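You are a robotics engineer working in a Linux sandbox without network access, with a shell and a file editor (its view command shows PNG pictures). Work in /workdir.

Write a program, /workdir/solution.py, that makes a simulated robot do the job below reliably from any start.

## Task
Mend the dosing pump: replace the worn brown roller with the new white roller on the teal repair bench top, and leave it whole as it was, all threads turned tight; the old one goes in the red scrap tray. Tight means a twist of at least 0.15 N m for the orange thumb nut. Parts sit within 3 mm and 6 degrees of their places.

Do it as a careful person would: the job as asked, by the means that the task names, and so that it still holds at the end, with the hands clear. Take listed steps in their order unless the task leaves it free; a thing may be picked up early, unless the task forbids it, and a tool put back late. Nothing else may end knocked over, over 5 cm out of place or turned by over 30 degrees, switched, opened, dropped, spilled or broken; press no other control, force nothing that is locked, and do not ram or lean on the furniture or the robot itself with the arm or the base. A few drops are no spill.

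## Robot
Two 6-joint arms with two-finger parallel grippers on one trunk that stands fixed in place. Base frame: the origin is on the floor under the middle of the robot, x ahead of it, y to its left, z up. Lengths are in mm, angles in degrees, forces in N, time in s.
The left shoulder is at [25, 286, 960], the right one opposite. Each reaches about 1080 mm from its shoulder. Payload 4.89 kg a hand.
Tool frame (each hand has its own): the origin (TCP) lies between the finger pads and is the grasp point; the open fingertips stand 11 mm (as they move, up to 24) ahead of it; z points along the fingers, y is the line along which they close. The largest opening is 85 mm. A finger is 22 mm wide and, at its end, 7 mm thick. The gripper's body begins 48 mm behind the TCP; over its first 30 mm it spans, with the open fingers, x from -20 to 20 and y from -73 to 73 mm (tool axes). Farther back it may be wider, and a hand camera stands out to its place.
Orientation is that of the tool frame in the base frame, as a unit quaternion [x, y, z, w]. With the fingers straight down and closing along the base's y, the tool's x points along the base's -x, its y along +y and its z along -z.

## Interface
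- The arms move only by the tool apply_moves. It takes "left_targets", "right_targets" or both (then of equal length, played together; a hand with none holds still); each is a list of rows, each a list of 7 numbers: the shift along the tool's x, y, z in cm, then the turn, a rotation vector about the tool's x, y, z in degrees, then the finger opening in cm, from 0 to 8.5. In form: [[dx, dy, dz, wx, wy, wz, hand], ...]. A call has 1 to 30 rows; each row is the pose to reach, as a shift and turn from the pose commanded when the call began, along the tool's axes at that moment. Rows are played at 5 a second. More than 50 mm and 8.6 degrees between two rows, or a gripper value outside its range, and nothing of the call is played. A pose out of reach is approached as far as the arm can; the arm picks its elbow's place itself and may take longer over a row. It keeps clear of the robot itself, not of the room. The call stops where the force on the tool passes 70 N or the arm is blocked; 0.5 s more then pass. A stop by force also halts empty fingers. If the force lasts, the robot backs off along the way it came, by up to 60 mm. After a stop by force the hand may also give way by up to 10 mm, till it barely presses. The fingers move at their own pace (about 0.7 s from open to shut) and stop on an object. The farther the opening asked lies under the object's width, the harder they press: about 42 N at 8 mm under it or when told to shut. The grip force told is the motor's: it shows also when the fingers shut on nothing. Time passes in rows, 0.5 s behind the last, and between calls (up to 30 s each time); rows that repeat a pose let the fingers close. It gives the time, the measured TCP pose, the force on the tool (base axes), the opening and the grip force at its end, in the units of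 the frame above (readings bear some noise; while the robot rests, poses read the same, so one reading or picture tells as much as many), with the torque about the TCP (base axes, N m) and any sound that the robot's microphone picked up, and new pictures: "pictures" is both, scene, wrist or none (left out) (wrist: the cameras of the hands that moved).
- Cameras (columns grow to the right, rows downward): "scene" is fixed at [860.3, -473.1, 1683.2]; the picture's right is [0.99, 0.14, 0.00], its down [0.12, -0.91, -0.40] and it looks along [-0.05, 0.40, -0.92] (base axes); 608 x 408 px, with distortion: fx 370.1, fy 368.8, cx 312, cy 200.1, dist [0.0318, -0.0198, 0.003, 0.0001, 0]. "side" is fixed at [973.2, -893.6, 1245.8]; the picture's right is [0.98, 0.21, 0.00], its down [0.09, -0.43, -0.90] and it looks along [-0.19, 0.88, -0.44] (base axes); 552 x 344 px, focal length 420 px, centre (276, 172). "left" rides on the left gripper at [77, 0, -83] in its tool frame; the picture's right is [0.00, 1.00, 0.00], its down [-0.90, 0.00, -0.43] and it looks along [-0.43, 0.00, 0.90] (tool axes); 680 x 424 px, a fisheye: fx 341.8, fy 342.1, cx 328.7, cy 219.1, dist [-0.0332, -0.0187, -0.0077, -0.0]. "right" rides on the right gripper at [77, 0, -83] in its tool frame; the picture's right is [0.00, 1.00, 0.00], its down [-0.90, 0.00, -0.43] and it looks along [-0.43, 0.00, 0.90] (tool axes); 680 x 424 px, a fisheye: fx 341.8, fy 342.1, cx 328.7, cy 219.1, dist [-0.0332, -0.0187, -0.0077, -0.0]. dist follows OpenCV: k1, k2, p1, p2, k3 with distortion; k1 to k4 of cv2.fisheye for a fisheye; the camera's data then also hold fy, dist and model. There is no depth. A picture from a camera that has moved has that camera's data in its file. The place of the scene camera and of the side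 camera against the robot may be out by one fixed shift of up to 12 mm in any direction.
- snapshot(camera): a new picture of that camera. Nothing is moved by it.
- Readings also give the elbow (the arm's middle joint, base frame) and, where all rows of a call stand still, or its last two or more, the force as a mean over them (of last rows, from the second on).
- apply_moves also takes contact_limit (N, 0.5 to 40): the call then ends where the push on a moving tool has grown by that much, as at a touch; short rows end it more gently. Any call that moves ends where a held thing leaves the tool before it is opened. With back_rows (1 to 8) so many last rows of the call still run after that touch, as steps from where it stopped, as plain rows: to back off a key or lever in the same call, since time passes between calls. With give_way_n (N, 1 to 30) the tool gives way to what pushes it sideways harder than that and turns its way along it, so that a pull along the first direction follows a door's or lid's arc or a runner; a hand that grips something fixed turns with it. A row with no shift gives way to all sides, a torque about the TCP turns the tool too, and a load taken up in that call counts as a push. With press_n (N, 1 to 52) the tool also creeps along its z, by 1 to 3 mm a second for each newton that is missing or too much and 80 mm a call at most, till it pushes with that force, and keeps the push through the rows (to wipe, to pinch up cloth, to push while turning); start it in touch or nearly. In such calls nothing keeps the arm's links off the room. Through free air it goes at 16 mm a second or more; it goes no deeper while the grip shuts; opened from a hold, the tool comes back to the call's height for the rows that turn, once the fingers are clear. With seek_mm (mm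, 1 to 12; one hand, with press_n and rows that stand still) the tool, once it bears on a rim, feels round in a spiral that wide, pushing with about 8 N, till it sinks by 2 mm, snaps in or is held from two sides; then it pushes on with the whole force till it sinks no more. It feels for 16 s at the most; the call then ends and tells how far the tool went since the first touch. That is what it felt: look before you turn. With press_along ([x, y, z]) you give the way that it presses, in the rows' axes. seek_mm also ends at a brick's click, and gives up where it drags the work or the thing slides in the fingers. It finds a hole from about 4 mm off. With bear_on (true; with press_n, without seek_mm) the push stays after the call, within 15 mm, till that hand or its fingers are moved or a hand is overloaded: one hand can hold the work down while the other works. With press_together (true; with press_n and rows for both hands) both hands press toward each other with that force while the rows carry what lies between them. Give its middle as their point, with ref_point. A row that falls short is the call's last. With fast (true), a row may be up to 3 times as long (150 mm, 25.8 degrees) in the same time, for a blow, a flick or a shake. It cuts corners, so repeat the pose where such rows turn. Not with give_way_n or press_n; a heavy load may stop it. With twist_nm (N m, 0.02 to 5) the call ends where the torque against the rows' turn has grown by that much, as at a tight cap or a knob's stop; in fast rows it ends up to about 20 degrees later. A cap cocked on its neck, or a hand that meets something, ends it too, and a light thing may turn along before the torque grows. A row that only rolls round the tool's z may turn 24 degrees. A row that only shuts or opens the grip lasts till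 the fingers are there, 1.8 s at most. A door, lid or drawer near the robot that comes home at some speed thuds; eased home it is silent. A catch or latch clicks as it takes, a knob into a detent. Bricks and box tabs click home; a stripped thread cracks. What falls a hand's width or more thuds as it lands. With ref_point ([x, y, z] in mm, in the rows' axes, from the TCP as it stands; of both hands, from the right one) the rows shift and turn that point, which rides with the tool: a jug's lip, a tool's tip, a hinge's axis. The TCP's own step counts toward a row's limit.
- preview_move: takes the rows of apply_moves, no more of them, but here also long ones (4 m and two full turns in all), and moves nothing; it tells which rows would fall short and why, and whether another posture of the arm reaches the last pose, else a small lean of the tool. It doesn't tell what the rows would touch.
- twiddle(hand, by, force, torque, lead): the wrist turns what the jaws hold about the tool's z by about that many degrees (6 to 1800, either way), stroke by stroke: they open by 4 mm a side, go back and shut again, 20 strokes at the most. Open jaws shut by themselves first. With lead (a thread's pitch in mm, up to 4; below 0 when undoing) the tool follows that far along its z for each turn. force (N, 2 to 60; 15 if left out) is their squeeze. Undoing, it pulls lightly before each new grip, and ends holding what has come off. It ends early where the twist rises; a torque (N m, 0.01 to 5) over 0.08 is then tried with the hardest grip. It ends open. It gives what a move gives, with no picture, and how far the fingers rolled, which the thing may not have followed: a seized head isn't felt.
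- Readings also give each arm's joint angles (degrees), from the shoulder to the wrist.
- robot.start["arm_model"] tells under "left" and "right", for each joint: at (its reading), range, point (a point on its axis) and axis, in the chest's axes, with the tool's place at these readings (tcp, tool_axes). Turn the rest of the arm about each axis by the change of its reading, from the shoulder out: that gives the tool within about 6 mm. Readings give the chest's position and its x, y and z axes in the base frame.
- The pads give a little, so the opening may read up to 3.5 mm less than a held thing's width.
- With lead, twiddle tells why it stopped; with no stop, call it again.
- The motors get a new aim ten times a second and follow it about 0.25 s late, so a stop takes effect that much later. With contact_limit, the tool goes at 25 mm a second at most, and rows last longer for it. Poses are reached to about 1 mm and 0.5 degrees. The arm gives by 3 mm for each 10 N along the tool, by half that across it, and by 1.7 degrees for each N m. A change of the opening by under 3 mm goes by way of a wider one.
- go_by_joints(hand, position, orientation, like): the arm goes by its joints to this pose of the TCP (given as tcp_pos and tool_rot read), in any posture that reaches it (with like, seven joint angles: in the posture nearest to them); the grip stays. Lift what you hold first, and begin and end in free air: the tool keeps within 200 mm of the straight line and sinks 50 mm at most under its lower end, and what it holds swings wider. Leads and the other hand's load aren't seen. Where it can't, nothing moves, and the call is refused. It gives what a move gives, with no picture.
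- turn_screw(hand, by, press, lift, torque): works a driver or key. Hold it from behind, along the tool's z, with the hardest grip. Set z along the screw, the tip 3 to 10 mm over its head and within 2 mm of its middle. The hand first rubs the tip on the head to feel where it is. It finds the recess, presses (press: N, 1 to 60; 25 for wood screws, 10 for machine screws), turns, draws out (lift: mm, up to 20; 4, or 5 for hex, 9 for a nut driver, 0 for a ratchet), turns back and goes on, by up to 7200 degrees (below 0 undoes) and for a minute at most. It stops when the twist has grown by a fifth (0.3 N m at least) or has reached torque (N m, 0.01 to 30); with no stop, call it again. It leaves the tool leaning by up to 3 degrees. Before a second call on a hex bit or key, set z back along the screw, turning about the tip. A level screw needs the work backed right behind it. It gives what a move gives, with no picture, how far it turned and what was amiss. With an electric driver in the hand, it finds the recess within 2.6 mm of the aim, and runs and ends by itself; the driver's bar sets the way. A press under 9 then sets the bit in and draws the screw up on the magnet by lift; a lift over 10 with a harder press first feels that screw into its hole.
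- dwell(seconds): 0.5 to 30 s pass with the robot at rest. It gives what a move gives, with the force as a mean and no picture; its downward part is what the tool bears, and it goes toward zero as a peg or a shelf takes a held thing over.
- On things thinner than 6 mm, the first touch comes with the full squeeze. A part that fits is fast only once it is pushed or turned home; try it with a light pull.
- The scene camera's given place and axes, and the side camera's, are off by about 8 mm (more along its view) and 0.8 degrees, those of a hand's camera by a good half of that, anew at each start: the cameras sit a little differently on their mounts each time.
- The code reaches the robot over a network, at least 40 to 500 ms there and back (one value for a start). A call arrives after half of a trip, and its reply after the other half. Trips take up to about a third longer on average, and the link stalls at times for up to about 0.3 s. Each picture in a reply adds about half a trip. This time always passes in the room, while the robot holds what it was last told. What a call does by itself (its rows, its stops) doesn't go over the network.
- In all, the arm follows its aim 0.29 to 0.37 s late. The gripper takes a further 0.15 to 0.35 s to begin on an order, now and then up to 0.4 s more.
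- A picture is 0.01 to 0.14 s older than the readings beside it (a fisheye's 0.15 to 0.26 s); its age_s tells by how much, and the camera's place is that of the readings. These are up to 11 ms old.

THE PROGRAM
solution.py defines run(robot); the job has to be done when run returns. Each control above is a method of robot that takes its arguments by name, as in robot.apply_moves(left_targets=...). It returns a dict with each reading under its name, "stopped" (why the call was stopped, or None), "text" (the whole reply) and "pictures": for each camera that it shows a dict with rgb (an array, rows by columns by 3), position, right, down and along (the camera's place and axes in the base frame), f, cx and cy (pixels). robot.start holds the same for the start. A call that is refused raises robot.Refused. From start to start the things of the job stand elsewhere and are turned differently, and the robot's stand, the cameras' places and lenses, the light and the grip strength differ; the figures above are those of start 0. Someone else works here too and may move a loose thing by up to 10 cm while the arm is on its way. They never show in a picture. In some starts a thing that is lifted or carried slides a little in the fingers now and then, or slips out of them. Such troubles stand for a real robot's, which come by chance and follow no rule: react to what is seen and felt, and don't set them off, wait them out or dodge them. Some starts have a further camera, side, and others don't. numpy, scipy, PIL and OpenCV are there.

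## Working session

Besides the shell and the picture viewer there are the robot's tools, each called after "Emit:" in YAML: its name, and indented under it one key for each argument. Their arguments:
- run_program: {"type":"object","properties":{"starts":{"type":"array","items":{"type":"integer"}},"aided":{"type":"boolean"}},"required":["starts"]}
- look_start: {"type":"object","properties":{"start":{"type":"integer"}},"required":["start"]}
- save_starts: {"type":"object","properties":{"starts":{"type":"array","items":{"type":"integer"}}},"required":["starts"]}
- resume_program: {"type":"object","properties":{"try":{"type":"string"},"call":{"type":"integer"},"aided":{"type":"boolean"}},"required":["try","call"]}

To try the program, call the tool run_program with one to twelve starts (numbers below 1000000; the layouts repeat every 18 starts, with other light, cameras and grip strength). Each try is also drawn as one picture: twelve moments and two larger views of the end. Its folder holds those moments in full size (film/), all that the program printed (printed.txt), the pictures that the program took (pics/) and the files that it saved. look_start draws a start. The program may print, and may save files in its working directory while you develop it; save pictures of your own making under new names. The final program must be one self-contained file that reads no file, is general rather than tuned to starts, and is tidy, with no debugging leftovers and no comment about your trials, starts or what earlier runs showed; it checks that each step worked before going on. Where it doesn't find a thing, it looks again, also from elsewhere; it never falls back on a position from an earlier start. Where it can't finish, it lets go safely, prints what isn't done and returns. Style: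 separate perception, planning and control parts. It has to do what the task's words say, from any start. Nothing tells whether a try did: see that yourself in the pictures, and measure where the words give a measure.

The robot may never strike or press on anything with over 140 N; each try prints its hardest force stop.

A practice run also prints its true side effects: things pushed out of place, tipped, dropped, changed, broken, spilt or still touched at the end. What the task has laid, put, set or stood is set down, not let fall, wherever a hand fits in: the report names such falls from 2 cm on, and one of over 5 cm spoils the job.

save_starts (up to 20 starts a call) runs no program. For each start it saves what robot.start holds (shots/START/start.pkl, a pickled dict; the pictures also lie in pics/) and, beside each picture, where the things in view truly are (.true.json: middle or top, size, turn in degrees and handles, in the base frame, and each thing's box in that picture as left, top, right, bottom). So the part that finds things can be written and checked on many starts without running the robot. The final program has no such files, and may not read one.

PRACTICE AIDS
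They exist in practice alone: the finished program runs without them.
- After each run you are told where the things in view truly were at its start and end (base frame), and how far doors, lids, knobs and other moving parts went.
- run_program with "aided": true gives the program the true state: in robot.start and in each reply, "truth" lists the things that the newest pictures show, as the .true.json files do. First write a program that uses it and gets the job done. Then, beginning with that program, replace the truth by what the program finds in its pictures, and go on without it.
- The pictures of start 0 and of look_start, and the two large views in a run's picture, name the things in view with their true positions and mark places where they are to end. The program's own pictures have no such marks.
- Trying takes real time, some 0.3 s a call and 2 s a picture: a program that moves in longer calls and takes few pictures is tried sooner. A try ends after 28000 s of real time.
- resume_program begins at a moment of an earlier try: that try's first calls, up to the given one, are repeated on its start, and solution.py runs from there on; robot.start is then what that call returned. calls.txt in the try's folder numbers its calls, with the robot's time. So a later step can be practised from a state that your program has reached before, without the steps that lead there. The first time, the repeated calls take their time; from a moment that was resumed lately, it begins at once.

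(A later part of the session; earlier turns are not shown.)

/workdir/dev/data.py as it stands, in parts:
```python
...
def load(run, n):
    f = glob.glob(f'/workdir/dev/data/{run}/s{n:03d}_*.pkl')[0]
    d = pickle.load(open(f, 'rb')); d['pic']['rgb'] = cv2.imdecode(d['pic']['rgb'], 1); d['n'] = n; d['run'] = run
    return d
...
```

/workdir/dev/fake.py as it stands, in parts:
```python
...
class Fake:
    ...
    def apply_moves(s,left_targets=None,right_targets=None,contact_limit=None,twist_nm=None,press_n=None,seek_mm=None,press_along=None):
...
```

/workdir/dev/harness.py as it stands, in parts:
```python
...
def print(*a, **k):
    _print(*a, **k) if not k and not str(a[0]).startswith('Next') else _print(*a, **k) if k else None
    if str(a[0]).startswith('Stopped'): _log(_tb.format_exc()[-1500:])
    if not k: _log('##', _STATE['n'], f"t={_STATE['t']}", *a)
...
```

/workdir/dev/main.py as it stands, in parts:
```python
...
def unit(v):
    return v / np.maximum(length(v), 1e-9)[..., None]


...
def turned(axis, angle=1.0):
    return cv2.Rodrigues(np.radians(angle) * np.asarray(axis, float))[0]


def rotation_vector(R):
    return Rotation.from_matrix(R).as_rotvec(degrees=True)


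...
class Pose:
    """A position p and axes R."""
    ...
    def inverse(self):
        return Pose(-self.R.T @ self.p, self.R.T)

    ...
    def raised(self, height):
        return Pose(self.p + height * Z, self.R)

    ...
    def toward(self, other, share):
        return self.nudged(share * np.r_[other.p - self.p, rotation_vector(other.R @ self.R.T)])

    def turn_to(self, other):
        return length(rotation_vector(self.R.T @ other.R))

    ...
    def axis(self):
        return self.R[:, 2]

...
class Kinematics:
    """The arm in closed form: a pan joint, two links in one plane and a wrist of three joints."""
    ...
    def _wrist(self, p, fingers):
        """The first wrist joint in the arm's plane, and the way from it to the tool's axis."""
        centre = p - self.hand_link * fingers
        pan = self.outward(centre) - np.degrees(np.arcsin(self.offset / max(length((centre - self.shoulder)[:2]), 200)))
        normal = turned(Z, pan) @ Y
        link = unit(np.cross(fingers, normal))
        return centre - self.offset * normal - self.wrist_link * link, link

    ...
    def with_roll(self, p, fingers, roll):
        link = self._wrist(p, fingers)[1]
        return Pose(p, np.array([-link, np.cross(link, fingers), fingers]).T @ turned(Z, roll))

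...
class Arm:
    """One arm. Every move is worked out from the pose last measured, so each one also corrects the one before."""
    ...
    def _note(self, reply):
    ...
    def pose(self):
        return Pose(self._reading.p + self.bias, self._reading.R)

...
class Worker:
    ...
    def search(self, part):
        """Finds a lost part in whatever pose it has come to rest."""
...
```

```bash
cd /workdir/dev && cat src/4_control.py
```

```text
# ======================================================================================================================
# Control: moves of the arm, and the skills built on them
# ======================================================================================================================

# The torque at which a nut is felt to seat, the one aimed at, and the least accepted if the pads slip before that.
SEATING_TORQUE, AIMED_TORQUE, ENOUGH_TORQUE = 0.12, 0.33, 0.24
NUT_OPENING, EMPTY_WIDTH = 36, 2
WRIST_PLAY = 0.6


class Unfinished(Exception):
    """A step can't be done."""


class Setback(Exception):
    """A step has failed in a way that another attempt may mend."""


def retried(action, times):
    """Calls action(number of the attempt) until it gets through without a setback."""
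    for number in range(times):
        try:
            return action(number)
        except Setback as setback:
            if number == times - 1:
                raise Unfinished(setback) from setback
            print(f'Trying again: {setback}.')


class Arm:
    """One arm. Every move is worked out from the pose last measured, so each one also corrects the one before."""

    def __init__(self, robot, side):
        self.robot, self.side = robot, side
        self.bias, self._looks, self._idle_twist = np.zeros(3), [], 0.0
        self.opening = min(robot.start[f'{side}_width'], FULL_OPENING)
        self._note(robot.start)

    def _note(self, reply):
        axes = Rotation.from_quat(reply[f'{self.side}_tool_rot']).as_matrix()
        self._reading = Pose(reply[f'{self.side}_tcp_pos'], axes)
        self.width, self.roll = reply[f'{self.side}_width'], reply[f'{self.side}_joint angles'][-1]
        self.twist = reply[f'{self.side}_torque'][2] - self._idle_twist
        if self.opening > 0:
            self._idle_twist += 0.1 * self.twist
        return bool(reply['stopped'])

    @property
    def pose(self):
        return Pose(self._reading.p + self.bias, self._reading.R)

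    def _play(self, steps, **options):
        """Plays poses given in the tool frame. True if the call was stopped."""
        rows = [[*map(float, step.p / 10), *map(float, rotation_vector(step.R)), self.opening / 10] for step in steps]
        return self._note(self.robot.apply_moves(**{f'{self.side}_targets': rows}, **options))

    def follow(self, poses, stride=30, **options):
        """Moves through the poses in rows of at most the stride. True if it was stopped on the way."""
        rows = []
        for a, b in zip([self.pose, *poses], poses):
            count = 1 + int(max(length(b.p - a.p) / stride, a.turn_to(b) / 8) - 1e-6)
            rows += [a.toward(b, share) for share in np.linspace(0, 1, count + 1)[1:]]
        for first in range(0, len(rows), 27):
            batch = rows[first:first + 27]
            if first:
                batch.insert(0, self.pose.toward(batch[0], 0.5))
            if length(batch[0].p - self.pose.p) > 48 or self.pose.turn_to(batch[0]) > 8.5:
                return True
            if self._play([self.pose.inverse() * pose for pose in batch], **options):
                return True
        return False

    def feel(self, goal, limit, stride=1.5):
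        """Creeps toward the goal. True if it touched something. A turn within the wrist's play is left out."""
        if self.pose.turn_to(goal) < WRIST_PLAY:
            goal = Pose(goal.p + (goal.axis - self.pose.axis) * fingertip(self.width), self.pose.R)
        return self.follow([goal], stride, contact_limit=limit)

    def grip(self, opening):
        self.opening = float(np.clip(opening, 0, FULL_OPENING))
        self._play([Pose()])

    def let_go(self, opening):
        """Opens the fingers and draws them up clear of what they were round."""
        self.grip(opening)
        self.follow([self.pose.raised(30)], 12)

    def spin(self, angle, pivot=(0, 0, 0), pitch=0.0, step=23.9, **options):
        """Rolls about the tool's z through the pivot, along a thread of that pitch. True if it was stopped."""
        angles = np.linspace(0, angle, 2 + int(abs(angle) / step))[1:]
        steps = [Pose(pivot).raised(pitch * a / 360).spun(a) * Pose(pivot).inverse() for a in angles]
        return self._play(steps, **options)

    def press(self, **options):
        """Pushes straight down with a light, steady force."""
        self._play([Pose()] * 4, press_n=8, press_along=[float(v) for v in -self.pose.R[2]], **options)

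    def seek(self):
        """Presses, and feels round for the hole or pin below."""
        self.press(seek_mm=4)

    def look(self, mount):
        """A picture from the hand at rest. The camera's stated place is steadier than the TCP's, and corrects it."""
        self._note(self.robot.dwell(seconds=0.5))
        fingers = [self.pose.apply(solid) for solid in finger_solids(round(self.width))]
        view = View(self.robot.snapshot(camera=self.side)['pictures'][self.side], mount, fingers)
        self._looks.append((self._reading, view.stated))
        self.bias = reading_bias(self._looks)
        return view


class Worker:
    """The skills of the job. Each checks its own result, and raises Setback or Unfinished if it has failed."""

    def __init__(self, robot):
        self.robot, self.arm = robot, Arm(robot, 'right')
        self.kinematics = Kinematics(robot.start, 'right')
        self.mount, self.scene, self.just_found = np.zeros(6), None, None
        self.load = self.held = self.least_width = None

    # Moving and looking

    def planner(self, without=None):
        return Planner(self.kinematics, self.scene, without)

    def check_load(self):
        """Raises Setback if the part has left the fingers."""
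        if self.load and self.arm.width < self.least_width:
            part, self.load = self.load, None
            part.lose(self.arm.pose * self.held)
            raise Setback(f'the {part.name} slipped out of the fingers')

    def travel(self, goal, opening=None):
        arm = self.arm
        carried = [*finger_solids(round(arm.width))]
        if self.load:
            carried.append(self.held.apply(self.load.shape.points))
        elif opening is not None:
            arm.opening = min(opening, FULL_OPENING)
            carried += finger_solids(round(arm.opening))
        stride = 22 if self.load else 32
        for _ in range(3):
            stopped = arm.follow(self.planner().path(arm.pose, goal, carried, stride), stride + 3)
            self.check_load()
            if stopped:
                arm.follow([arm.pose.raised(30)])
            elif length(arm.pose.p - goal.p) < 4 and arm.pose.turn_to(goal) < 1.5:
                return
        raise Setback('the hand could not get where it was going')

    def look(self):
        view = self.arm.look(self.mount)
        self.check_load()
        if self.scene:
            self.scene.bench.add_view(view)
        return view

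    def look_from(self, tool):
        self.travel(tool, FULL_OPENING)
        return self.look()

    def fixed_view(self, camera='scene'):
        return View(self.robot.snapshot(camera=camera)['pictures'][camera])

    def overview(self, point):
        """Pictures of a wide stretch of bench around the point, one after the other."""
        return (self.look_from(tool) for tool in self.planner().viewpoints(point, 190))

    def watch_pump(self, view):
        """Follows the pump in that view and returns how far it has moved. Raises Setback if it had to be sought."""
        before = self.scene.pump.pose
        if self.scene.track_pump(view):
            return length(self.scene.pump.pose.p - before.p)
        self.arm.follow([self.arm.pose.raised(50)])
        if not any(self.scene.find_pump(view) for view in self.overview(before.p + 40 * Z)):
            raise Unfinished('the pump is out of sight')
        raise Setback('the pump was not where it had been')

    def examine_rotor(self, reading):
        """Takes a reading of the rotor, from one side after the other until it succeeds."""
        def attempt(number):
            tools = self.planner().viewpoints(self.scene.pump.pose.p + DISC_SEAT * Z, 70)
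            if not tools:
                raise Unfinished('the rotor is out of reach')
            view = self.look_from(tools[number % len(tools)])
            self.watch_pump(view)
            if not reading(view):
                raise Setback('the rotor did not show what was looked for')

        retried(attempt, 4)

    # Getting to know the bench

    def survey(self):
        """Finds the pump, the tray and the new roller, and maps the bench."""
        self.withdraw_left_arm()
        views = retried(lambda _: self.locate_pump(), 3)
        scene = self.scene
        if not any(scene.find_tray(view) for view in reversed(views)):
            self.search_tray()
        spots = [point for view in views for point in scene.spots(scene.new_roller, view)]
        scene.new_roller.lose(Pose(next(filter(scene.plausible, spots), scene.pump.pose.p)))
        self.search(scene.new_roller)

    def withdraw_left_arm(self):
        """Draws the idle hand back in front of its own shoulder, where it is in nobody's way."""
        left = Arm(self.robot, 'left')
        home = Pose(Kinematics(self.robot.start, 'left').shoulder + (420, 10, 120), left.pose.R)
        left.follow([left.pose.raised(max(0, home.p[2] - left.pose.p[2])), home], 40)

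    def first_views(self):
        """Ever more pictures in which the pump may show: from the fixed cameras, then from a sweep of the hand."""
        yield self.fixed_view()
        if 'side' in self.robot.start['pictures']:
            yield self.fixed_view('side')
        for heading in (0, -25, 25, 50):
            point = self.kinematics.shoulder + turned(Z, heading) @ (560, 0, 130)
            self.arm.follow([Pose(point, pointing_down(heading, 15))])
            yield self.look()
            yield self.fixed_view()

    def locate_pump(self):
        """Closes in on the pump and calibrates the hand camera on it. Returns the two widest views."""
        first, rough = first_with_pump(self.first_views())
        if rough is None:
            raise Setback('the pump is nowhere to be seen')
        self.scene = Scene(rough)
        self.scene.bench.add_view(first)
        self.scene.find_tray(first)
        high, near = first_with_pump(self.overview(rough.p + 50 * Z))
        if near is None:
            raise Setback('the hand camera does not find the pump')
        self.scene.place_pump(near)
        views = [high, *map(self.look_from, self.planner().calibration_poses())]
        mount, pump, misfit = calibrate(views, near, self.scene.pump_outline())
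        if len(views) < 5 or misfit > 0.8:
            raise Setback('the hand camera could not be calibrated on the pump')
        self.mount, self.scene = mount, Scene(pump)
        first.pose = Pose(first.pose.p + pump.p - rough.p, first.pose.R)
        for view in (first, *views):
            self.scene.bench.add_view(view)
        return first, high

    def search_tray(self):
        scene = self.scene
        stations = ([scene.tray.pose.p] if scene.tray.pose else []) + self.planner().ring_of_stations()
        if not any(scene.find_tray(view) for station in stations for view in self.overview(station)):
            raise Unfinished('the scrap tray is nowhere to be seen')

    def stations(self, part):
        """Where to look for a part: where it was last, where the fixed camera shows its like, then all round."""
        scene, last = self.scene, part.last_seen.p
        yield np.r_[last[:2], scene.bench.level + (50 if scene.over_pump(last) else 12)]
        spots = filter(scene.plausible, scene.spots(part, self.fixed_view()))
        yield from sorted(spots, key=lambda point: length(point - last))[:3]
        yield scene.pump.pose.p + 50 * Z
        yield from self.planner().ring_of_stations()

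    def search(self, part):
        """Finds a lost part in whatever pose it has come to rest."""
        self.just_found = part
        if part is self.scene.new_roller and self.feel_for(part):
            return
        for station in self.stations(part):
            for _ in range(3):
                views = [self.look_from(tool) for tool in self.planner().viewpoints(station, 70)]
                pose = self.scene.recognise(part, views) if len(views) == 2 else None
                if pose is None:
                    break
                middle = pose.apply(part.shape.middle)
                if length(middle - station) < 50:
                    return self.scene.note_found(part, pose)
                station = middle
        raise Unfinished(f'the {part.name} is nowhere to be seen')

    def height_above_seat(self, part):
        """Presses on a part's seat with a fingertip either side of what stands up through it. None if it is empty."""
        pump, shape = self.scene.pump.pose, part.shape
        top = self.scene.seat_of(part).apply(shape.points[:, 2].max() * Z)
        opening, heading = (30, pump.yaw + 90) if shape is COVER else (8, bearing(pump.p - top))
        tool = Pose(top + fingertip(opening) * Z, pointing_down(heading))
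        self.travel(tool.raised(shape.entry + 15), opening)
        self.arm.feel(tool.raised(-4), 6)
        height = self.arm.pose.p[2] - tool.p[2]
        self.arm.follow([tool.raised(shape.entry + 15)], 12)
        return height if height > -2.5 else None

    def feel_for(self, part):
        """A white roller hardly shows in the pump, so one lost over its seat is felt for. True if it is there."""
        if not part.seat or length((part.last_seen.p - self.scene.seat_of(part).p)[:2]) > 25:
            return False
        height = self.height_above_seat(part)
        if height is not None:
            self.scene.mount(part, height if height > 2 else 0)
        return height is not None

    @staticmethod
    def lose_track(part, why):
        part.lose(part.pose)
        raise Setback(f'the {part.name} {why}')

    def persist(self, part, attempt, done):
        """Makes attempts with the part until done() holds, finding it again whenever it has been lost."""
        def until_done(_):
            for _ in range(3):
                if self.load is None and part.pose is None:
                    self.search(part)
                if self.load is None and done():
                    return
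                attempt()
            raise Setback(f'the {part.name} is not where it should be')

        retried(until_done, 12)

    # Picking up and setting down

    def descend(self, goal, limit=6):
        """Comes down onto the goal in stages, each correcting the last. True if something was in the way."""
        for height, stride in ((9, 5), (3, 3), (0, 2)):
            if self.arm.pose.p[2] > goal.p[2] + height + 1 and self.arm.feel(goal.raised(height), limit, stride):
                return self.arm.pose.p[2] > goal.p[2] + 2.5
        return False

    def take(self, part, tool, opening, squarely=True):
        """Looks once more, grips the part and lifts it free. A part just found may be hidden in that last look."""
        arm, scene, shape, planned = self.arm, self.scene, part.shape, part.pose
        self.travel(tool.raised(28), opening)
        view = self.look()
        if part.mounted:
            self.watch_pump(view)
        elif not scene.confirm(part, view) and part is not self.just_found:
            self.lose_track(part, 'was not where it had been')
        blocked = self.descend(part.pose * planned.inverse() * tool)
        if not blocked:
            arm.grip(0)
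        if blocked or arm.width < EMPTY_WIDTH or (squarely and abs(arm.width - shape.width) > 4):
            arm.let_go(opening)
            if part.mounted and blocked:
                raise Setback(f'the fingers did not get round the {part.name}')
            self.lose_track(part, 'could not be gripped')
        if not part.mounted and part.pose.tilt < 1:
            scene.confirm(part, self.look())
        self.hold(part, arm.pose.inverse() * part.pose, squarely)
        self.lift(shape.entry + 5)

    def hold(self, part, held, squarely=True):
        """Notes the part as the hand's load. The fingers have centred it between them."""
        held.p[1] -= held.apply(np.mean(part.shape.band) * Z)[1]
        self.load, self.held, self.just_found = part, held, None
        self.least_width = self.arm.width / 2 if squarely else EMPTY_WIDTH
        part.pose, part.mounted = None, False

    def lift(self, height):
        goal = self.arm.pose.raised(height)
        for limit in (8, 12, 16):
            touched = self.arm.feel(goal, limit, 4)
            self.check_load()
            if not touched:
                return
        part = self.load
        self.release()
        self.lose_track(part, 'did not come free')

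    def release(self, spare=12):
        """Lets go of the load where it is."""
        part, arm = self.load, self.arm
        part.pose, self.load = arm.pose * self.held, None
        arm.let_go(arm.width + spare)

    def lower(self, tool):
        """Lowers the load until it is borne. Returns how far above the planned pose that was."""
        arm = self.arm
        if not arm.feel(tool.raised(5), 3, 4):
            self.check_load()
            arm.feel(tool.raised(-10), 2.5, 1.2)
        self.check_load()
        return arm.pose.p[2] - tool.p[2]

    def park(self, tilt=0):
        """Sets the load down on bare bench, at that tilt if it can be done, and sees where it has come to rest."""
        part, planner = self.load, self.planner()
        tool = planner.on_bench(part, self.held, tilt) or planner.on_bench(part, self.held, None)
        if tool is None:
            raise Unfinished(f'there is no room for the {part.name}')
        self.travel(tool.raised(22))
        height = self.lower(tool)
        self.release()
        pose = part.pose
        if pose.tilt < 10 and abs(height) < 3:
            part.pose = Pose([*pose.p[:2], self.scene.bench.level], swing(pose.axis, Z) @ pose.R)
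            if self.scene.confirm(part, self.look()):
                return
        part.lose(pose)
        self.search(part)

    def start_afresh(self, why):
        """Sets the load down, to be looked at and gripped anew."""
        part = self.load
        self.park()
        self.lose_track(part, why)

    def fetch(self, part, *next_places):
        """Takes the part so that it can go on to one of the places, first rearranging it if need be."""
        for _ in range(5):
            planner = self.planner(without=part)
            for place in next_places:
                grasp = planner.grasp(part, partial(place, planner))
                if grasp:
                    return self.take(part, *grasp)
            self.rearrange(part, planner)
        raise Unfinished(f'the {part.name} can not be set up for a good grip')

    def rearrange(self, part, planner):
        """Turns a fallen part toward upright or, failing that, moves it out into the open."""
        for tilt in planner.righting_tilts(part):
            grasp = planner.grasp(part, partial(planner.on_bench, tilt=tilt))
            if grasp:
                self.take(part, *grasp)
                return self.park(tilt)
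        drag = planner.drag(part)
        if drag:
            return self.drag(part, *drag)
        pinch = planner.pinch(part)
        if pinch is None:
            raise Unfinished(f'there is no way to grip the {part.name}')
        self.take(part, *pinch, squarely=False)
        self.park(None)

    def drag(self, part, tool, shift):
        """Presses on the part with the fingertips and slides it along the bench."""
        arm = self.arm
        self.travel(tool.raised(25), DRAG_OPENING)
        if arm.feel(tool.raised(-6), 5):
            arm.press()
            arm.follow([Pose(arm.pose.p + shift, arm.pose.R)], 3, press_n=10)
        arm.follow([arm.pose.raised(30)], 12)
        part.lose(Pose(part.pose.p + shift, part.pose.R))
        self.search(part)

    # Taking the pump apart

    def take_off(self, part):
        """Moves a part from the pump to the bench."""
        def attempt():
            if part.shape is NUT and part.mounted:
                self.unscrew(part)
            if self.load is None:
                self.fetch(part, Planner.on_bench)
            self.park()

        self.persist(part, attempt, lambda: not self.scene.over_pump(part.middle, part.shape.width / 2))

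    def take_off_disc(self):
        self.examine_rotor(self.scene.measure_rotor)
        self.take_off(self.scene.disc)

    def scrap_worn_roller(self):
        """Tells the worn roller from the sound ones and sets it down in the tray."""
        scene, placed = self.scene, []
        self.examine_rotor(scene.identify_worn_roller)
        part = scene.worn_roller

        def attempt():
            if self.load is None:
                as_it_lies = partial(Planner.in_tray, tilts=[0 if part.pose.tilt < 45 else 90])
                self.fetch(part, as_it_lies, Planner.in_tray)
            tool, expected = self.planner().in_tray(part, self.held), scene.tray.pose.p
            if tool is None:
                raise Unfinished('the tray is out of reach')
            self.travel(tool.raised(36))
            if not scene.find_tray(self.look()):
                self.search_tray()
            if length(scene.tray.pose.p - expected) > 8:
                raise Setback('the tray was not where it had been')
            if self.lower(tool) > 14:
                self.lift(25)
                raise Setback('something was in the way in the tray')
            self.release(spare=10)
            placed.append(True)
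            if not scene.shows_in_tray(part, self.look()):
                self.lose_track(part, 'did not show in the tray')

        self.persist(part, attempt, lambda: placed and scene.in_tray(part.middle))

    # Putting it together

    def put_on(self, part):
        """Moves a part from the bench onto its seat in the pump, and makes sure that it is home."""
        home = []

        def attempt():
            if not part.mounted:
                if self.load is None:
                    self.fetch(part, Planner.on_seat)
                rise = self.insert()
                if part.shape is NUT:
                    rise = self.start_thread()
                self.release(spare=9)
                self.scene.mount(part, rise if rise > 1.5 else 0)
            if part.shape is NUT:
                self.tighten(part)
            elif part.shape is DISC:
                self.check_seated(part)
            elif part.rise:
                self.press_home(part)
            self.scene.mount(part)
            home.append(True)

        self.persist(part, attempt, lambda: home)

    def check_grip(self, view):
        """Takes the load's new place in the fingers if it has clearly slid there. The pump would mask a pale load."""
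        if self.load.shape.colour is PALE and self.scene.over_pump(self.arm.pose.p):
            return
        held, score = in_hand(self.load.shape, self.held, self.arm.pose, view)
        least_turn = 2.5 if self.load.shape is DISC else 5
        if score > 0.85 and (length(held.p - self.held.p) > 3 or self.held.turn_to(held) > least_turn):
            self.held = held

    def insert(self):
        """Brings the load over its pins and down as far as it goes without turning. Returns how high it has stayed."""
        arm, part, shape = self.arm, self.load, self.load.shape

        def seated():
            choices = (self.planner().on_seat(part, self.held, slack) for slack in (0, 2))
            return next(filter(None, choices), None) or self.start_afresh('did not sit well in the fingers')

        def creep():
            arm.feel(arm.pose.raised(bottom - 3 - arm.pose.p[2]), 4)

        self.check_grip(self.look())
        self.travel(seated().raised(shape.entry + 12))
        view = self.look()
        if self.watch_pump(view) > 5:
            raise Setback('the pump had moved')
        self.check_grip(view)
        tool = seated()
        bottom = tool.p[2] + (THREAD_LENGTH if shape is NUT else 0)
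        self.descend(tool.raised(shape.entry + 2), limit=4)
        for push in (creep, arm.press, creep, arm.seek):
            self.check_load()
            if arm.pose.p[2] > bottom + 1.5:
                push()
        self.check_load()
        height = arm.pose.p[2] - bottom
        if not -3 < height < max(2.5, shape.entry - 12):
            self.lift(shape.entry + 8 - height)
            self.start_afresh('did not go onto its seat')
        return height

    def check_seated(self, part):
        view = self.look()
        self.watch_pump(view)
        if not self.scene.shows_seated(part, view):
            self.lose_track(part, 'did not show on its seat')

    def press_home(self, part):
        height = self.height_above_seat(part)
        if height is None:
            self.lose_track(part, 'was not on its seat')
        if height > 2:
            self.scene.mount(part, height)
            self.take_off(part)
            raise Setback(f'the {part.name} did not go down onto its seat')

    # Threads

    def reach_round(self, nut, roll):
        """Lowers the open fingers round a nut on its stud, with the wrist at that roll."""
        def tool():
            height = np.mean(NUT.band) - NUT.depth + fingertip(NUT.width)
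            return self.kinematics.with_roll(nut.pose.p + height * Z, -Z, roll)

        self.travel(tool().raised(25), NUT_OPENING)
        self.watch_pump(self.look())
        if self.descend(tool()):
            self.arm.let_go(NUT_OPENING)
            self.lose_track(nut, 'was not where it had been')

    def regrip(self, nut, roll):
        """Turns the wrist to that roll with the fingers open round the nut, and grips it."""
        arm = self.arm
        if abs(roll - arm.roll) > 5:
            arm.grip(NUT_OPENING)
            arm.spin(roll - arm.roll)
        arm.grip(0)
        if abs(arm.width - NUT.width) > 3:
            arm.let_go(NUT_OPENING)
            self.lose_track(nut, 'could not be gripped')

    def stroke(self, nut, way, **options):
        """Turns a nut on (way 1) or off (way -1) through the wrist's whole range. True if the turn was stopped."""
        self.regrip(nut, -way * WRIST_RANGE)
        before = self.arm.roll
        stopped = self.arm.spin(way * WRIST_RANGE - before, pitch=THREAD_PITCH, **options)
        advance = THREAD_PITCH * (self.arm.roll - before) / 360
        self.scene.mount(nut, np.clip(nut.rise - advance, 0, THREAD_LENGTH + 1))
        return stopped

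    def comes_off(self):
        """A light pull on the gripped nut. True if it followed."""
        start = self.arm.pose.p[2]
        self.arm.feel(self.arm.pose.raised(5), 4)
        return self.arm.pose.p[2] - start > 2.5 or self.arm.width < NUT.width / 2

    def unscrew(self, nut):
        """Undoes the nut, stroke by stroke, and ends holding it clear of the stud."""
        self.reach_round(nut, WRIST_RANGE)
        for _ in range(12):
            self.stroke(nut, -1)
            held = self.arm.pose.inverse() * nut.pose
            if nut.rise > THREAD_LENGTH - 0.2 and self.comes_off():
                self.hold(nut, held)
                return self.lift(NUT.entry - 3)
        raise Unfinished(f'the {nut.name} does not come off')

    def start_thread(self):
        """Turns the held nut on its stud so that a light pull no longer lifts it. Returns how far up it still is."""
        arm, before = self.arm, self.arm.roll
        arm.press()
        arm.spin(WRIST_RANGE - before, self.held.apply(NUT_TOP * Z) * (1, 1, 0), THREAD_PITCH, twist_nm=SEATING_TORQUE)
        advance = THREAD_PITCH * (arm.roll - before) / 360
        if self.comes_off():
            self.lift(NUT.entry)
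            self.start_afresh('did not catch the thread')
        return THREAD_LENGTH - advance

    def tighten(self, nut):
        """Runs the nut down its stud, pulls it tight and lets go."""
        self.reach_round(nut, -WRIST_RANGE)
        pulls = (self.pull_tight(nut) for _ in range(10) if self.stroke(nut, 1, twist_nm=SEATING_TORQUE))
        torque = next((torque for torque in pulls if torque >= ENOUGH_TORQUE), None)
        self.arm.let_go(NUT_OPENING)
        if torque is None:
            raise Unfinished(f'the {nut.name} does not come tight')
        print(f'The {nut.name} is tight at {torque:.2f} N m.')

    def pull_tight(self, nut):
        """Turns the gripped nut on in small steps. Returns the torque reached; short of the aim, that reached twice."""
        arm, torques = self.arm, []
        if arm.roll > WRIST_RANGE - 80:
            self.regrip(nut, 0)
        while len(torques) < 12:
            arm.spin(6, step=2.1)
            if arm.twist >= AIMED_TORQUE:
                return arm.twist
            torques.append(arm.twist)
        return sorted(torques)[-2]

    # Leaving

    def stand_back(self):
        """Sets down whatever is still held and takes the hand clear of the bench."""
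        arm = self.arm
        with suppress(Setback, Unfinished):
            if self.load:
                self.park()
        if self.load:
            arm.feel(arm.pose.raised(-150), 3, 5)
            self.load = None
        if arm.opening == 0:
            arm.let_go(arm.width + 10)
        if self.scene:
            arm.follow([arm.pose.raised(40)])
            home = self.kinematics.shoulder + turned(Z, self.kinematics.outward(arm.pose.p)) @ (620, 0, 0)
            home[2] = self.scene.bench.level + 300
            self.travel(self.kinematics.with_roll(home, -Z, arm.roll), FULL_OPENING)
```

```bash
cd /workdir/dev && cat src/5_job.py
```

```text
# ======================================================================================================================
# The job
# ======================================================================================================================

STEPS = (
    ('find the pump, the tray and the new roller', Worker.survey),
    ('take off the left thumb nut', lambda worker: worker.take_off(worker.scene.nuts[0])),
    ('take off the right thumb nut', lambda worker: worker.take_off(worker.scene.nuts[1])),
    ('take off the cover', lambda worker: worker.take_off(worker.scene.cover)),
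    ('take off the rotor disc', Worker.take_off_disc),
    ('put the worn roller in the scrap tray', Worker.scrap_worn_roller),
    ('fit the white roller', lambda worker: worker.put_on(worker.scene.new_roller)),
    ('fit the rotor disc', lambda worker: worker.put_on(worker.scene.disc)),
    ('fit the cover', lambda worker: worker.put_on(worker.scene.cover)),
    ('fit and tighten the left thumb nut', lambda worker: worker.put_on(worker.scene.nuts[0])),
    ('fit and tighten the right thumb nut', lambda worker: worker.put_on(worker.scene.nuts[1])),
)


def run(robot):
    worker, to_do = Worker(robot), dict(STEPS)
    try:
        for name, step in STEPS:
            step(worker)
            del to_do[name]
        print('The pump is mended.')
    except Exception as trouble:
        print(f'Stopped, because {trouble}. Not done: {"; ".join(to_do)}.')
    try:
        worker.stand_back()
    except (Setback, robot.Refused) as trouble:
        print(f'The hand has stopped short of its resting place: {trouble}.')
```

View /workdir/runs/034_start5012/film.png

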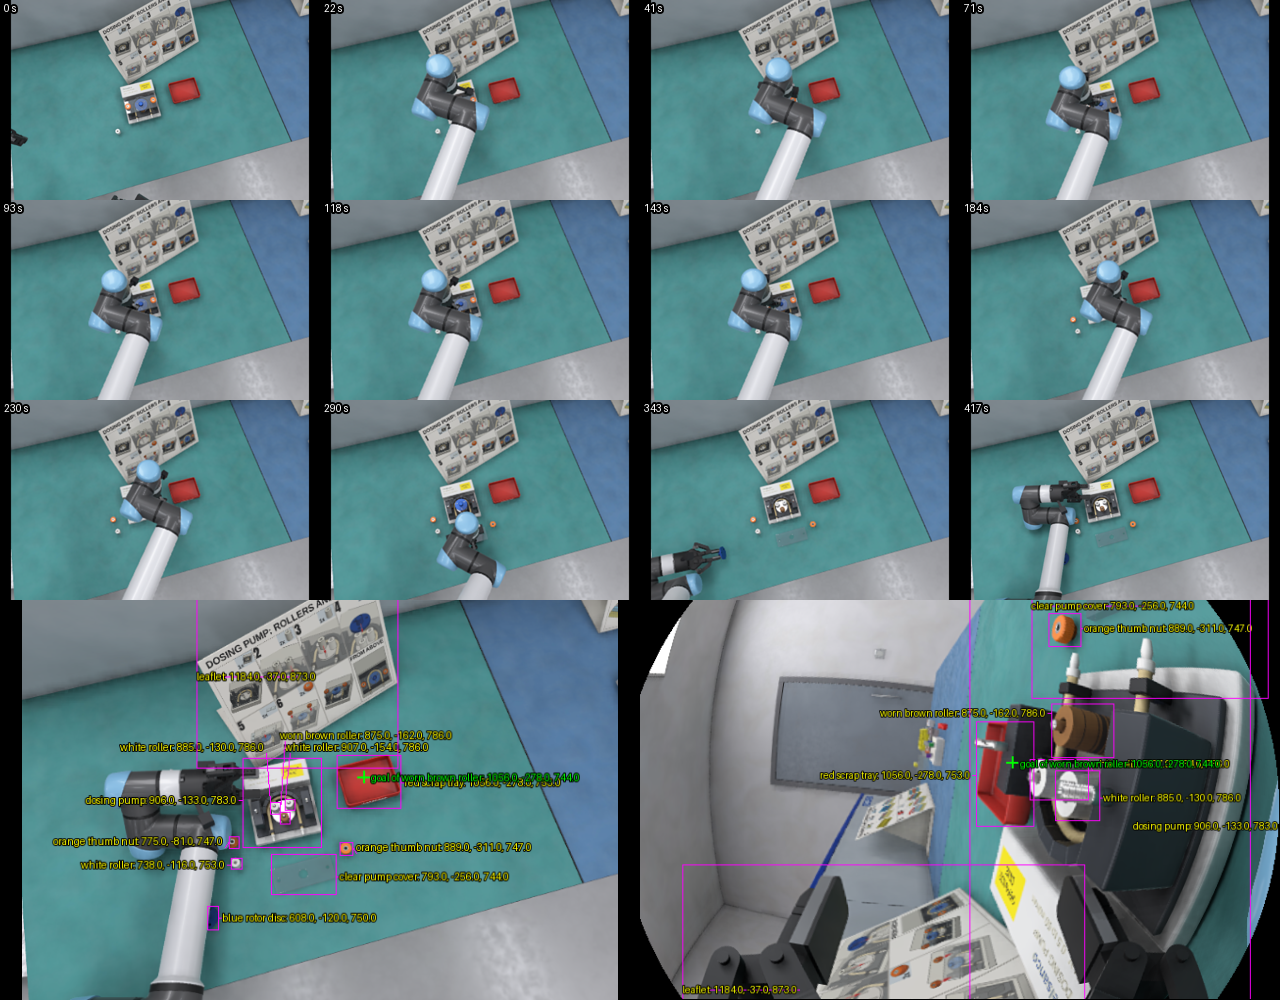

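```bash
cd /workdir/dev && python3 -c "
import pickle,numpy as np
s=pickle.load(open('/workdir/shots/0/start.pkl','rb'))
m=s['arm_model']['right']
for k,v in m.items(): print(k, np.round(v,2).tolist() if not isinstance(v,str) else v)
"; cat src/1_shapes.py | sed -n 1,140p
```

```text
at [-7.71, 3.78, 0.0, 96.64, 100.45, 89.97, -7.69]
range [[-170.0, 170.0], [-95.0, 112.0], [0.0, 0.0], [2.0, 164.0], [-66.0, 273.0], [-170.0, 170.0], [-175.0, 175.0]]
point [[60.0, -420.0, 0.0], [78.5, -283.2, 0.0], [78.5, -283.2, 0.0], [88.7, -416.8, 424.1], [470.8, -468.6, 353.2], [487.8, -342.7, 353.2], [587.0, -356.1, 253.2]]
axis [[0.0, 0.0, 1.0], [0.13, 0.99, 0.0], [0.0, 0.0, 0.0], [0.13, 0.99, 0.0], [-0.13, -0.99, 0.0], [-0.99, 0.13, -0.0], [0.0, 0.0, -1.0]]
"""Mends the dosing pump: opens it, swaps the worn roller for the new one, closes it and tightens the nuts.

The right hand does the work and its camera does the measuring. The file has five parts: shapes, perception,
planning, control and the job. Lengths are in mm, angles in degrees, forces in N and torques in N m.
"""
import itertools
from contextlib import suppress
from dataclasses import dataclass, replace
from functools import cached_property, lru_cache, partial

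import cv2
import numpy as np
from scipy import linalg, ndimage
from scipy.spatial.transform import Rotation

# ======================================================================================================================
# Shapes: poses, and the build of the things and of the hand
# ======================================================================================================================

X, Y, Z = np.eye(3)


def length(v):
    return np.linalg.norm(v, axis=-1)


def unit(v):
    return v / np.maximum(length(v), 1e-9)[..., None]


def wrapped(angle, period=360):
    return (angle + period / 2) % period - period / 2


def bearing(v):
    return np.degrees(np.arctan2(v[1], v[0]))


def angle_between(a, b):
    return np.degrees(np.arccos(np.clip(unit(a) @ unit(b), -1, 1)))


def turned(axis, angle=1.0):
    return cv2.Rodrigues(np.radians(angle) * np.asarray(axis, float))[0]


def rotation_vector(R):
    return Rotation.from_matrix(R).as_rotvec(degrees=True)


def swing(a, b):
    """The shortest rotation that takes direction a to direction b."""
    return turned(unit(np.cross(a, b)), angle_between(a, b))


def pointing_down(heading, lean=0.0):
    """Tool axes with the fingers down and the camera facing the heading; lean tips the fingers that way."""
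    return turned(Z, heading) @ turned(Y, 180 - lean)


class Pose:
    """A position p and axes R."""

    def __init__(self, p=(0, 0, 0), R=np.eye(3)):
        self.p, self.R = np.array(p, float), np.array(R, float)

    def __mul__(self, other):
        return Pose(self.apply(other.p), self.R @ other.R)

    def inverse(self):
        return Pose(-self.R.T @ self.p, self.R.T)

    def apply(self, points):
        return np.asarray(points) @ self.R.T + self.p

    def raised(self, height):
        return Pose(self.p + height * Z, self.R)

    def spun(self, angle):
        return Pose(self.p, self.R @ turned(Z, angle))

    def nudged(self, twist):
        """Shifted by twist[:3] and turned on the spot by the rotation vector twist[3:]."""
        return Pose(self.p + twist[:3], turned(twist[3:]) @ self.R)

    def toward(self, other, share):
        return self.nudged(share * np.r_[other.p - self.p, rotation_vector(other.R @ self.R.T)])

    def turn_to(self, other):
        return length(rotation_vector(self.R.T @ other.R))

    @property
    def axis(self):
        return self.R[:, 2]

    @property
    def yaw(self):
        return bearing(self.R[:, 0])

    @property
    def tilt(self):
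        return angle_between(self.axis, Z)


def cylinder(radius, low, high, at=(0, 0), corners=40):
    around = np.arange(corners) * 2 * np.pi / corners
    rim = np.c_[np.cos(around), np.sin(around)] * radius + at
    return np.vstack([np.c_[rim, np.full(corners, z)] for z in {low, high}])


def block(x, y, z, step=np.inf):
    """A box as its corners or, with a step, as a grid of points."""
    sides = [np.unique(np.linspace(a, b, 2 + int(abs(b - a) / step))) for a, b in (x, y, z)]
    return np.array(list(itertools.product(*sides)))


def rounded_block(x, y, z, radius):
    ball = unit(np.array([d for d in itertools.product((0, 0.5, 1), repeat=3) if max(d) == 1]))
    corners = block(x, y, z)
    outward = np.sign(corners - corners.mean(0))
    return (corners[:, None] + radius * outward[:, None] * (ball - 1)).reshape(-1, 3)


def both_sides(solid, axis=0):
    return [solid, solid * (1 - 2 * np.eye(3)[axis])]


@dataclass(frozen=True)
class Colour:
    hues: tuple = None      # lowest and highest; None for a colour that is told by its difference from the bench
    saturation: float = 0   # the least
    brightness: float = 0   # the least
    contrast: tuple = None  # the mix of red, green and blue that falls most clearly at its edge

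    def resembles(self, other):
        if self.hues and other.hues:
            return self.hues[0] < other.hues[1] and other.hues[0] < self.hues[1]
        return self.hues == other.hues

Traceback (most recent call last):
  File "<string>", line 5, in <module>
    for k,v in m.items(): print(k, np.round(v,2).tolist() if not isinstance(v,str) else v)
                                   ~~~~~~~~^^^^^
numpy._core._exceptions._UFuncOutputCastingError: Cannot cast ufunc 'multiply' output from dtype('float64') to dtype('bool') with casting rule 'same_kind'
```

```bash
cd /workdir/dev && cat > probe1.py <<'EOF'


def run(robot):
    s = robot.start
    print('start', s['right_tcp_pos'], s['right_tool_rot'], s['right_joint angles'], s['right_elbow'])
    print('left', s['left_tcp_pos'], s['left_joint angles'], s['left_elbow'], s['chest position'], s['chest axes'])
    arm = Arm(robot, 'right')
    goal = arm.pose * Pose([31.9, -0.1, 21.5], turned([-50.47, -50.52, 79.24]))
    print('axis', arm.pose.axis.round(2), 'goal', goal.p.round(1), goal.axis.round(2))
    import pickle
    k = Kinematics(dict(s, arm_model=s.get('arm_model')) , 'right') if s.get('arm_model') else None
    print('has model', k is not None)
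    def rows(poses): return [[*map(float, st.p / 10), *map(float, rotation_vector(st.R)), 3.0] for st in (arm.pose.inverse() * p for p in poses)]
    if k:
        start = arm.pose
        roll, shift, tip = k.roll(start), goal.p - start.p, goal.axis - start.axis
        turn = k.roll(goal) - roll
        print('roll', roll, k.roll(goal), 'wrist', k._wrist(start.p, start.axis))
        poses = [k.with_roll(start.p + sh * shift, unit(start.axis + sh * tip), roll + sh * turn) for sh in np.linspace(0, 1, 20)]
    else:
        poses = [arm.pose.toward(goal, sh) for sh in np.linspace(0, 1, 20)]
    for name, ps in (('path', poses), ('still', [arm.pose]), ('up', [arm.pose.raised(10)]), ('up30', [arm.pose.raised(30)]), ('first', poses[:2])):
        r = robot.preview_move(right_targets=rows(ps))
        print(name, r['text'][:700])
EOF
cat main.py probe1.py > ../solution.py
```

```text
(no output)
```

Emit:
resume_program:
  try: "034_start5009"
  call: 164

```text
start 5009: the program ran to its end; ended at 381 s after 5 calls; force stops 0; side effects: pm disc is still touched; picture: runs/035_start5009/film.png
truly, at the start (base frame, mm): white roller middle [680.0, 11.0, 753.0], turned -110.0 degrees; white roller middle [881.0, -132.0, 786.0], turned -45.0 degrees; blue rotor disc middle [886.0, -151.0, 809.0], turned -45.0 degrees; clear pump cover middle [886.0, -151.0, 810.0], turned -45.0 degrees; orange thumb nut middle [846.0, -111.0, 822.0], turned -45.0 degrees; orange thumb nut middle [926.0, -190.0, 822.0], turned -45.0 degrees; worn brown roller middle [873.0, -164.0, 786.0], turned -45.0 degrees; scrap top [1056.0, -278.0, 744.0], turned -45.0 degrees
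truly, at the end (base frame, mm): white roller middle [680.0, 11.0, 753.0], turned -110.0 degrees; white roller middle [904.0, -156.0, 786.0], turned -45.0 degrees; white roller middle [881.0, -132.0, 786.0], turned -45.0 degrees; blue rotor disc middle [580.0, -37.0, 764.0], turned 47.0 degrees; clear pump cover middle [795.0, -258.0, 744.0], turned -45.0 degrees; orange thumb nut middle [773.0, -94.0, 747.0], turned -21.0 degrees; orange thumb nut middle [890.0, -310.0, 747.0], turned 20.0 degrees; worn brown roller middle [872.0, -164.0, 786.0], turned -45.0 degrees; scrap top [1056.0, -278.0, 744.0], turned -45.0 degrees; dosing pump middle [903.0, -134.0, 783.0], turned -45.0 degrees
start [567.5, -22.1, 802.8] [0.779, -0.324, 0.496, 0.206] [45.7, 49.8, 0.0, 96.4, 144.6, 154.9, -88.2] [281.1, -185.3, 1234.5]
left [478.5, 428.9, 1078.1] [-19.9, -12.4, 0.0, 110.5, 98.0, 90.0, -19.9] [-21.3, 382.2, 1375.0] [0.0, -0.0, 960.1] [[1.0, 0.0, 0.0], [0.0, 1.0, 0.0], [0.0, 0.0, 1.0]]
axis [ 0.64 -0.64 -0.42] goal [590.8 -45.4 822.6] [-0. -0. -1.]
has model True
roll -88.00041817121642 -21.647714605744884 wrist (array([438.90945044, -31.76080434, 908.37206478]), array([ 0.69811658,  0.71530604, -0.03115317]))
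path every row is in reach
still every row is in reach
up every row is in reach
up30 every row is in reach
first every row is in reach
```

```bash
cd /workdir/dev && cat > probe2.py <<'EOF'


def run(robot):
    s = robot.start
    arm = Arm(robot, 'right')
    goal = arm.pose * Pose([31.9, -0.1, 21.5], turned([-50.47, -50.52, 79.24]))
    k = Kinematics(s, 'right')
    start = arm.pose
    roll, shift, tip = k.roll(start), goal.p - start.p, goal.axis - start.axis
    turn = k.roll(goal) - roll
    poses = [k.with_roll(start.p + sh * shift, unit(start.axis + sh * tip), roll + sh * turn) for sh in np.linspace(0, 1, 20)]
    def play(ps, w):
        rows = [[*map(float, st.p / 10), *map(float, rotation_vector(st.R)), w] for st in (arm.pose.inverse() * p for p in ps)]
        r = robot.apply_moves(right_targets=rows); arm._note(r)
        print(np.round(rows[0], 3).tolist(), '\n   ', r['t'], r['right_tcp_pos'], r['right_joint angles'], r['right_contact_force'], r['stopped'])
        return r
    r = play(poses[:1], 8.5)
    print(r['text'])
    for p in poses[1:8]:
        if play([arm.pose.toward(p, min(1, 8 / max(1e-3, arm.pose.turn_to(p))))], 8.5)['stopped']: break
EOF
cat main.py probe2.py > ../solution.py
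```

```text
(no output)
```

Emit:
resume_program:
  try: "034_start5009"
  call: 164

```text
start 5009: the program ran to its end; ended at 384 s after 2 calls; force stops 1, the hardest at 214 N; side effects: pressed on mend bench with the arm or base; picture: runs/036_start5009/film.png
truly, at the start (base frame, mm): white roller middle [680.0, 11.0, 753.0], turned -110.0 degrees; white roller middle [881.0, -132.0, 786.0], turned -45.0 degrees; blue rotor disc middle [886.0, -151.0, 809.0], turned -45.0 degrees; clear pump cover middle [886.0, -151.0, 810.0], turned -45.0 degrees; orange thumb nut middle [846.0, -111.0, 822.0], turned -45.0 degrees; orange thumb nut middle [926.0, -190.0, 822.0], turned -45.0 degrees; worn brown roller middle [873.0, -164.0, 786.0], turned -45.0 degrees; scrap top [1056.0, -278.0, 744.0], turned -45.0 degrees
truly, at the end (base frame, mm): white roller middle [680.0, 11.0, 753.0], turned -110.0 degrees; white roller middle [904.0, -156.0, 786.0], turned -45.0 degrees; white roller middle [881.0, -132.0, 786.0], turned -45.0 degrees; blue rotor disc middle [586.0, -17.0, 750.0], turned 132.0 degrees; clear pump cover middle [795.0, -258.0, 744.0], turned -45.0 degrees; orange thumb nut middle [773.0, -94.0, 747.0], turned -21.0 degrees; orange thumb nut middle [890.0, -310.0, 747.0], turned 20.0 degrees; worn brown roller middle [872.0, -164.0, 786.0], turned -45.0 degrees; scrap top [1056.0, -278.0, 744.0], turned -45.0 degrees; dosing pump middle [903.0, -134.0, 783.0], turned -45.0 degrees; leaflet middle [1066.0, 120.0, 873.0], turned -33.0 degrees
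[0.0, 0.0, 0.0, -0.0, 0.0, 0.0, 8.5] 
    382.0 [673.5, 0.9, 812.5] [42.6, 66.7, 0.0, 75.6, 157.5, 172.3, -52.0] [5.5, 0.7, -0.7] stopped in row 1 (right hand): the force on the tool passed its limit at 214 N (the readings are from after the stop); the commanded pose is now the measured one
t: 382.0
left_tcp_pos: [478.4, 430.0, 1077.2]
left_tool_rot: [0.0, 1.0, 0.0, 0.0]
left_contact_force: [0.7, 1.4, -0.4]
left_mean force: [-0.21, 0.07, -0.11]
left_torque: [-0.12, 0.0, 0.01]
left_width: 85.2
left_grasp_force: 0.0
left_joint angles: [-19.9, -12.5, 0.0, 110.6, 98.0, 90.0, -19.9]
left_elbow: [-21.3, 382.2, 1375.0]
right_tcp_pos: [673.5, 0.9, 812.5]
right_tool_rot: [0.489, -0.57, 0.658, -0.046]
right_contact_force: [5.5, 0.7, -0.7]
right_mean force: [1.51, -0.87, -6.69]
right_torque: [-0.08, -0.02, -0.51]
right_width: 79.2
right_grasp_force: 0.1
right_joint angles: [42.6, 66.7, 0.0, 75.6, 157.5, 172.3, -52.0]
right_elbow: [343.9, -151.9, 1127.4]
right joints allow a turn about the tool's z of: [0.0, 0.0]
the right forearm leant on something, up to 629 N
chest position: [0.7, 1.0, 960.1]
chest axes: [[1.0, 0.0002, -0.0006], [-0.0002, 1.0, -0.0011], [0.0006, 0.0011, 1.0]]
hardest press of base, trunk or arm so far: 420 N
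stops so far: 1, the hardest at 214 N
stopped in row 1 (right hand): the force on the tool passed its limit at 214 N (the readings are from after the stop); the commanded pose is now the measured one
[0.98, 1.031, -0.838, -1.541, -2.829, -7.323, 8.5] 
    383.5 [674.3, 6.1, 808.3] [42.9, 68.3, 0.0, 73.9, 161.5, 172.0, -53.4] [10.6, -2.3, -8.8] stopped in row 1 (right hand): the arm was blocked (forearm on something outside); the commanded pose is now the measured one
```

```bash
cd /workdir/dev && cat > probe3.py <<'EOF'


def run(robot):
    import re
    s = robot.start
    arm = Arm(robot, 'right')
    k = Kinematics(s, 'right')
    start = arm.pose
    pan = s['right_joint angles'][0]
    centre = start.p - k.hand_link * start.axis + turned(Z, pan) @ (60, 0, -150)
    first = True
    for pitch in (0, -50, 50):
      for side in (1, -1):
        for roll in (-168, -135, -90, -45, 0, 45, 90, 135, 168):
            if side == 1 and roll not in (-168, -90, 0): continue
            if pitch and roll not in (-168, -135, -90, 90, 135): continue
            poses = [k.with_roll(centre - k.hand_link * Z, -Z, r) for r in (roll / 2, roll)]
            angles = list(range(0, 80, 3))
            for a in angles:
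                f = turned(Z, pan) @ turned(Y, -pitch) @ turned(X, side * a) @ -Z
                poses.append(k.with_roll(centre + k.hand_link * f, f, roll))
            rows = [[*map(float, st.p / 10), *map(float, rotation_vector(st.R)), 8.5] for st in (arm.pose.inverse() * p for p in poses)]
            try:
                t = robot.preview_move(right_targets=rows)['text']
            except robot.Refused as e:
                t = 'REFUSED ' + str(e)
            m = re.search(r'rows? (\d+)', t)
            print('pitch', pitch, 'side', side, 'roll', roll, 'first bad lean', m and 3 * (int(m.group(1)) - 3), t[:300 if first and m else 90].replace('\n', ' | '))
            first = first and not m
EOF
cat main.py probe3.py > ../solution.py; grep -n "HAND_BODY\|HAND_CAMERA" -A3 src/1_shapes.py
```

```text
227:HAND_CAMERA = np.array([77, 0, -83])
228-
229-
230-def fingertip(opening):
--
250:HAND_BODY = np.vstack([PALM, CAMERA_BODY, *WRIST])
251-
252-
253-@dataclass(eq=False)
```

Emit:
run_program:
  starts: [0]

```text
start 0: the program ran to its end; ended at 2 s after 26 calls; force stops 0; side effects: none; picture: runs/037_start0/film.png
truly, at the start (base frame, mm): white roller middle [714.0, -9.0, 753.0], turned -55.0 degrees; white roller middle [904.0, -156.0, 786.0], turned -45.0 degrees; blue rotor disc middle [886.0, -151.0, 809.0], turned -45.0 degrees; clear pump cover middle [886.0, -151.0, 810.0], turned -45.0 degrees; orange thumb nut middle [846.0, -111.0, 822.0], turned -45.0 degrees; orange thumb nut middle [926.0, -190.0, 822.0], turned -45.0 degrees; worn brown roller middle [873.0, -164.0, 786.0], turned -45.0 degrees; scrap top [1056.0, -278.0, 744.0], turned -45.0 degrees
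truly, at the end (base frame, mm): white roller middle [714.0, -9.0, 753.0], turned -55.0 degrees; white roller middle [904.0, -156.0, 786.0], turned -45.0 degrees; blue rotor disc middle [886.0, -151.0, 809.0], turned -45.0 degrees; clear pump cover middle [886.0, -151.0, 810.0], turned -45.0 degrees; orange thumb nut middle [846.0, -111.0, 822.0], turned -45.0 degrees; orange thumb nut middle [926.0, -190.0, 822.0], turned -45.0 degrees; worn brown roller middle [873.0, -164.0, 786.0], turned -45.0 degrees; scrap top [1056.0, -278.0, 744.0], turned -45.0 degrees
ight hand would fall short: row 22, 23, 24, 25, 26, 27, 28, 29 (row 22: the arm would meet the robot's body; short by 6.0 mm and 1.0 degrees; no clear posture reaches the last pose from here; it does with the tool turned by [10.0, -4.0, 10.0] degrees about the base axes)
pitch 0 side -1 roll -90 first bad lean 63 right hand would fall short: row 24, 25, 26, 27, 28, 29 (row 24: the arm would meet the ro
pitch 0 side -1 roll -45 first bad lean None every row is in reach
pitch 0 side -1 roll 0 first bad lean None every row is in reach
pitch 0 side -1 roll 45 first bad lean 57 right hand would fall short: row 22, 23, 24, 25, 26, 27, 28, 29 (row 22: the arm would mee
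pitch 0 side -1 roll 90 first bad lean 63 right hand would fall short: row 24, 25, 26, 27, 28, 29 (row 24: the arm would meet the ro
pitch 0 side -1 roll 135 first bad lean None every row is in reach
pitch 0 side -1 roll 168 first bad lean None every row is in reach
pitch -50 side 1 roll -168 first bad lean None every row is in reach
pitch -50 side 1 roll -90 first bad lean None every row is in reach
pitch -50 side -1 roll -168 first bad lean 42 right hand would fall short: row 17, 18, 19, 20, 21, 22, 23, 24, 25, 26, 27, 28, 29 (row 1
pitch -50 side -1 roll -135 first bad lean 63 right hand would fall short: row 24, 25, 26, 27, 28, 29 (row 24: the arm would meet the ro
pitch -50 side -1 roll -90 first bad lean 69 right hand would fall short: row 26, 27, 28, 29 (row 26: the arm would meet the robot's bo
pitch -50 side -1 roll 90 first bad lean 69 right hand would fall short: row 26, 27, 28, 29 (row 26: the arm would meet the robot's bo
pitch -50 side -1 roll 135 first bad lean None every row is in reach
pitch 50 side 1 roll -168 first bad lean 42 right hand would fall short: row 17, 18, 19, 20, 21, 22, 23, 24, 25, 26, 27, 28, 29 (row 1
pitch 50 side 1 roll -90 first bad lean None every row is in reach
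pitch 50 side -1 roll -168 first bad lean None every row is in reach
pitch 50 side -1 roll -135 first bad lean 60 right hand would fall short: row 23, 24, 25, 26, 27, 28, 29 (row 23: the arm would meet th
pitch 50 side -1 roll -90 first bad lean 63 right hand would fall short: row 24, 25, 26, 27, 28, 29 (row 24: the arm would meet the ro
pitch 50 side -1 roll 90 first bad lean 63 right hand would fall short: row 24, 25, 26, 27, 28, 29 (row 24: the arm would meet the ro
pitch 50 side -1 roll 135 first bad lean 72 right hand would fall short: row 27, 28, 29 (row 27: the arm would meet the robot's body;
```

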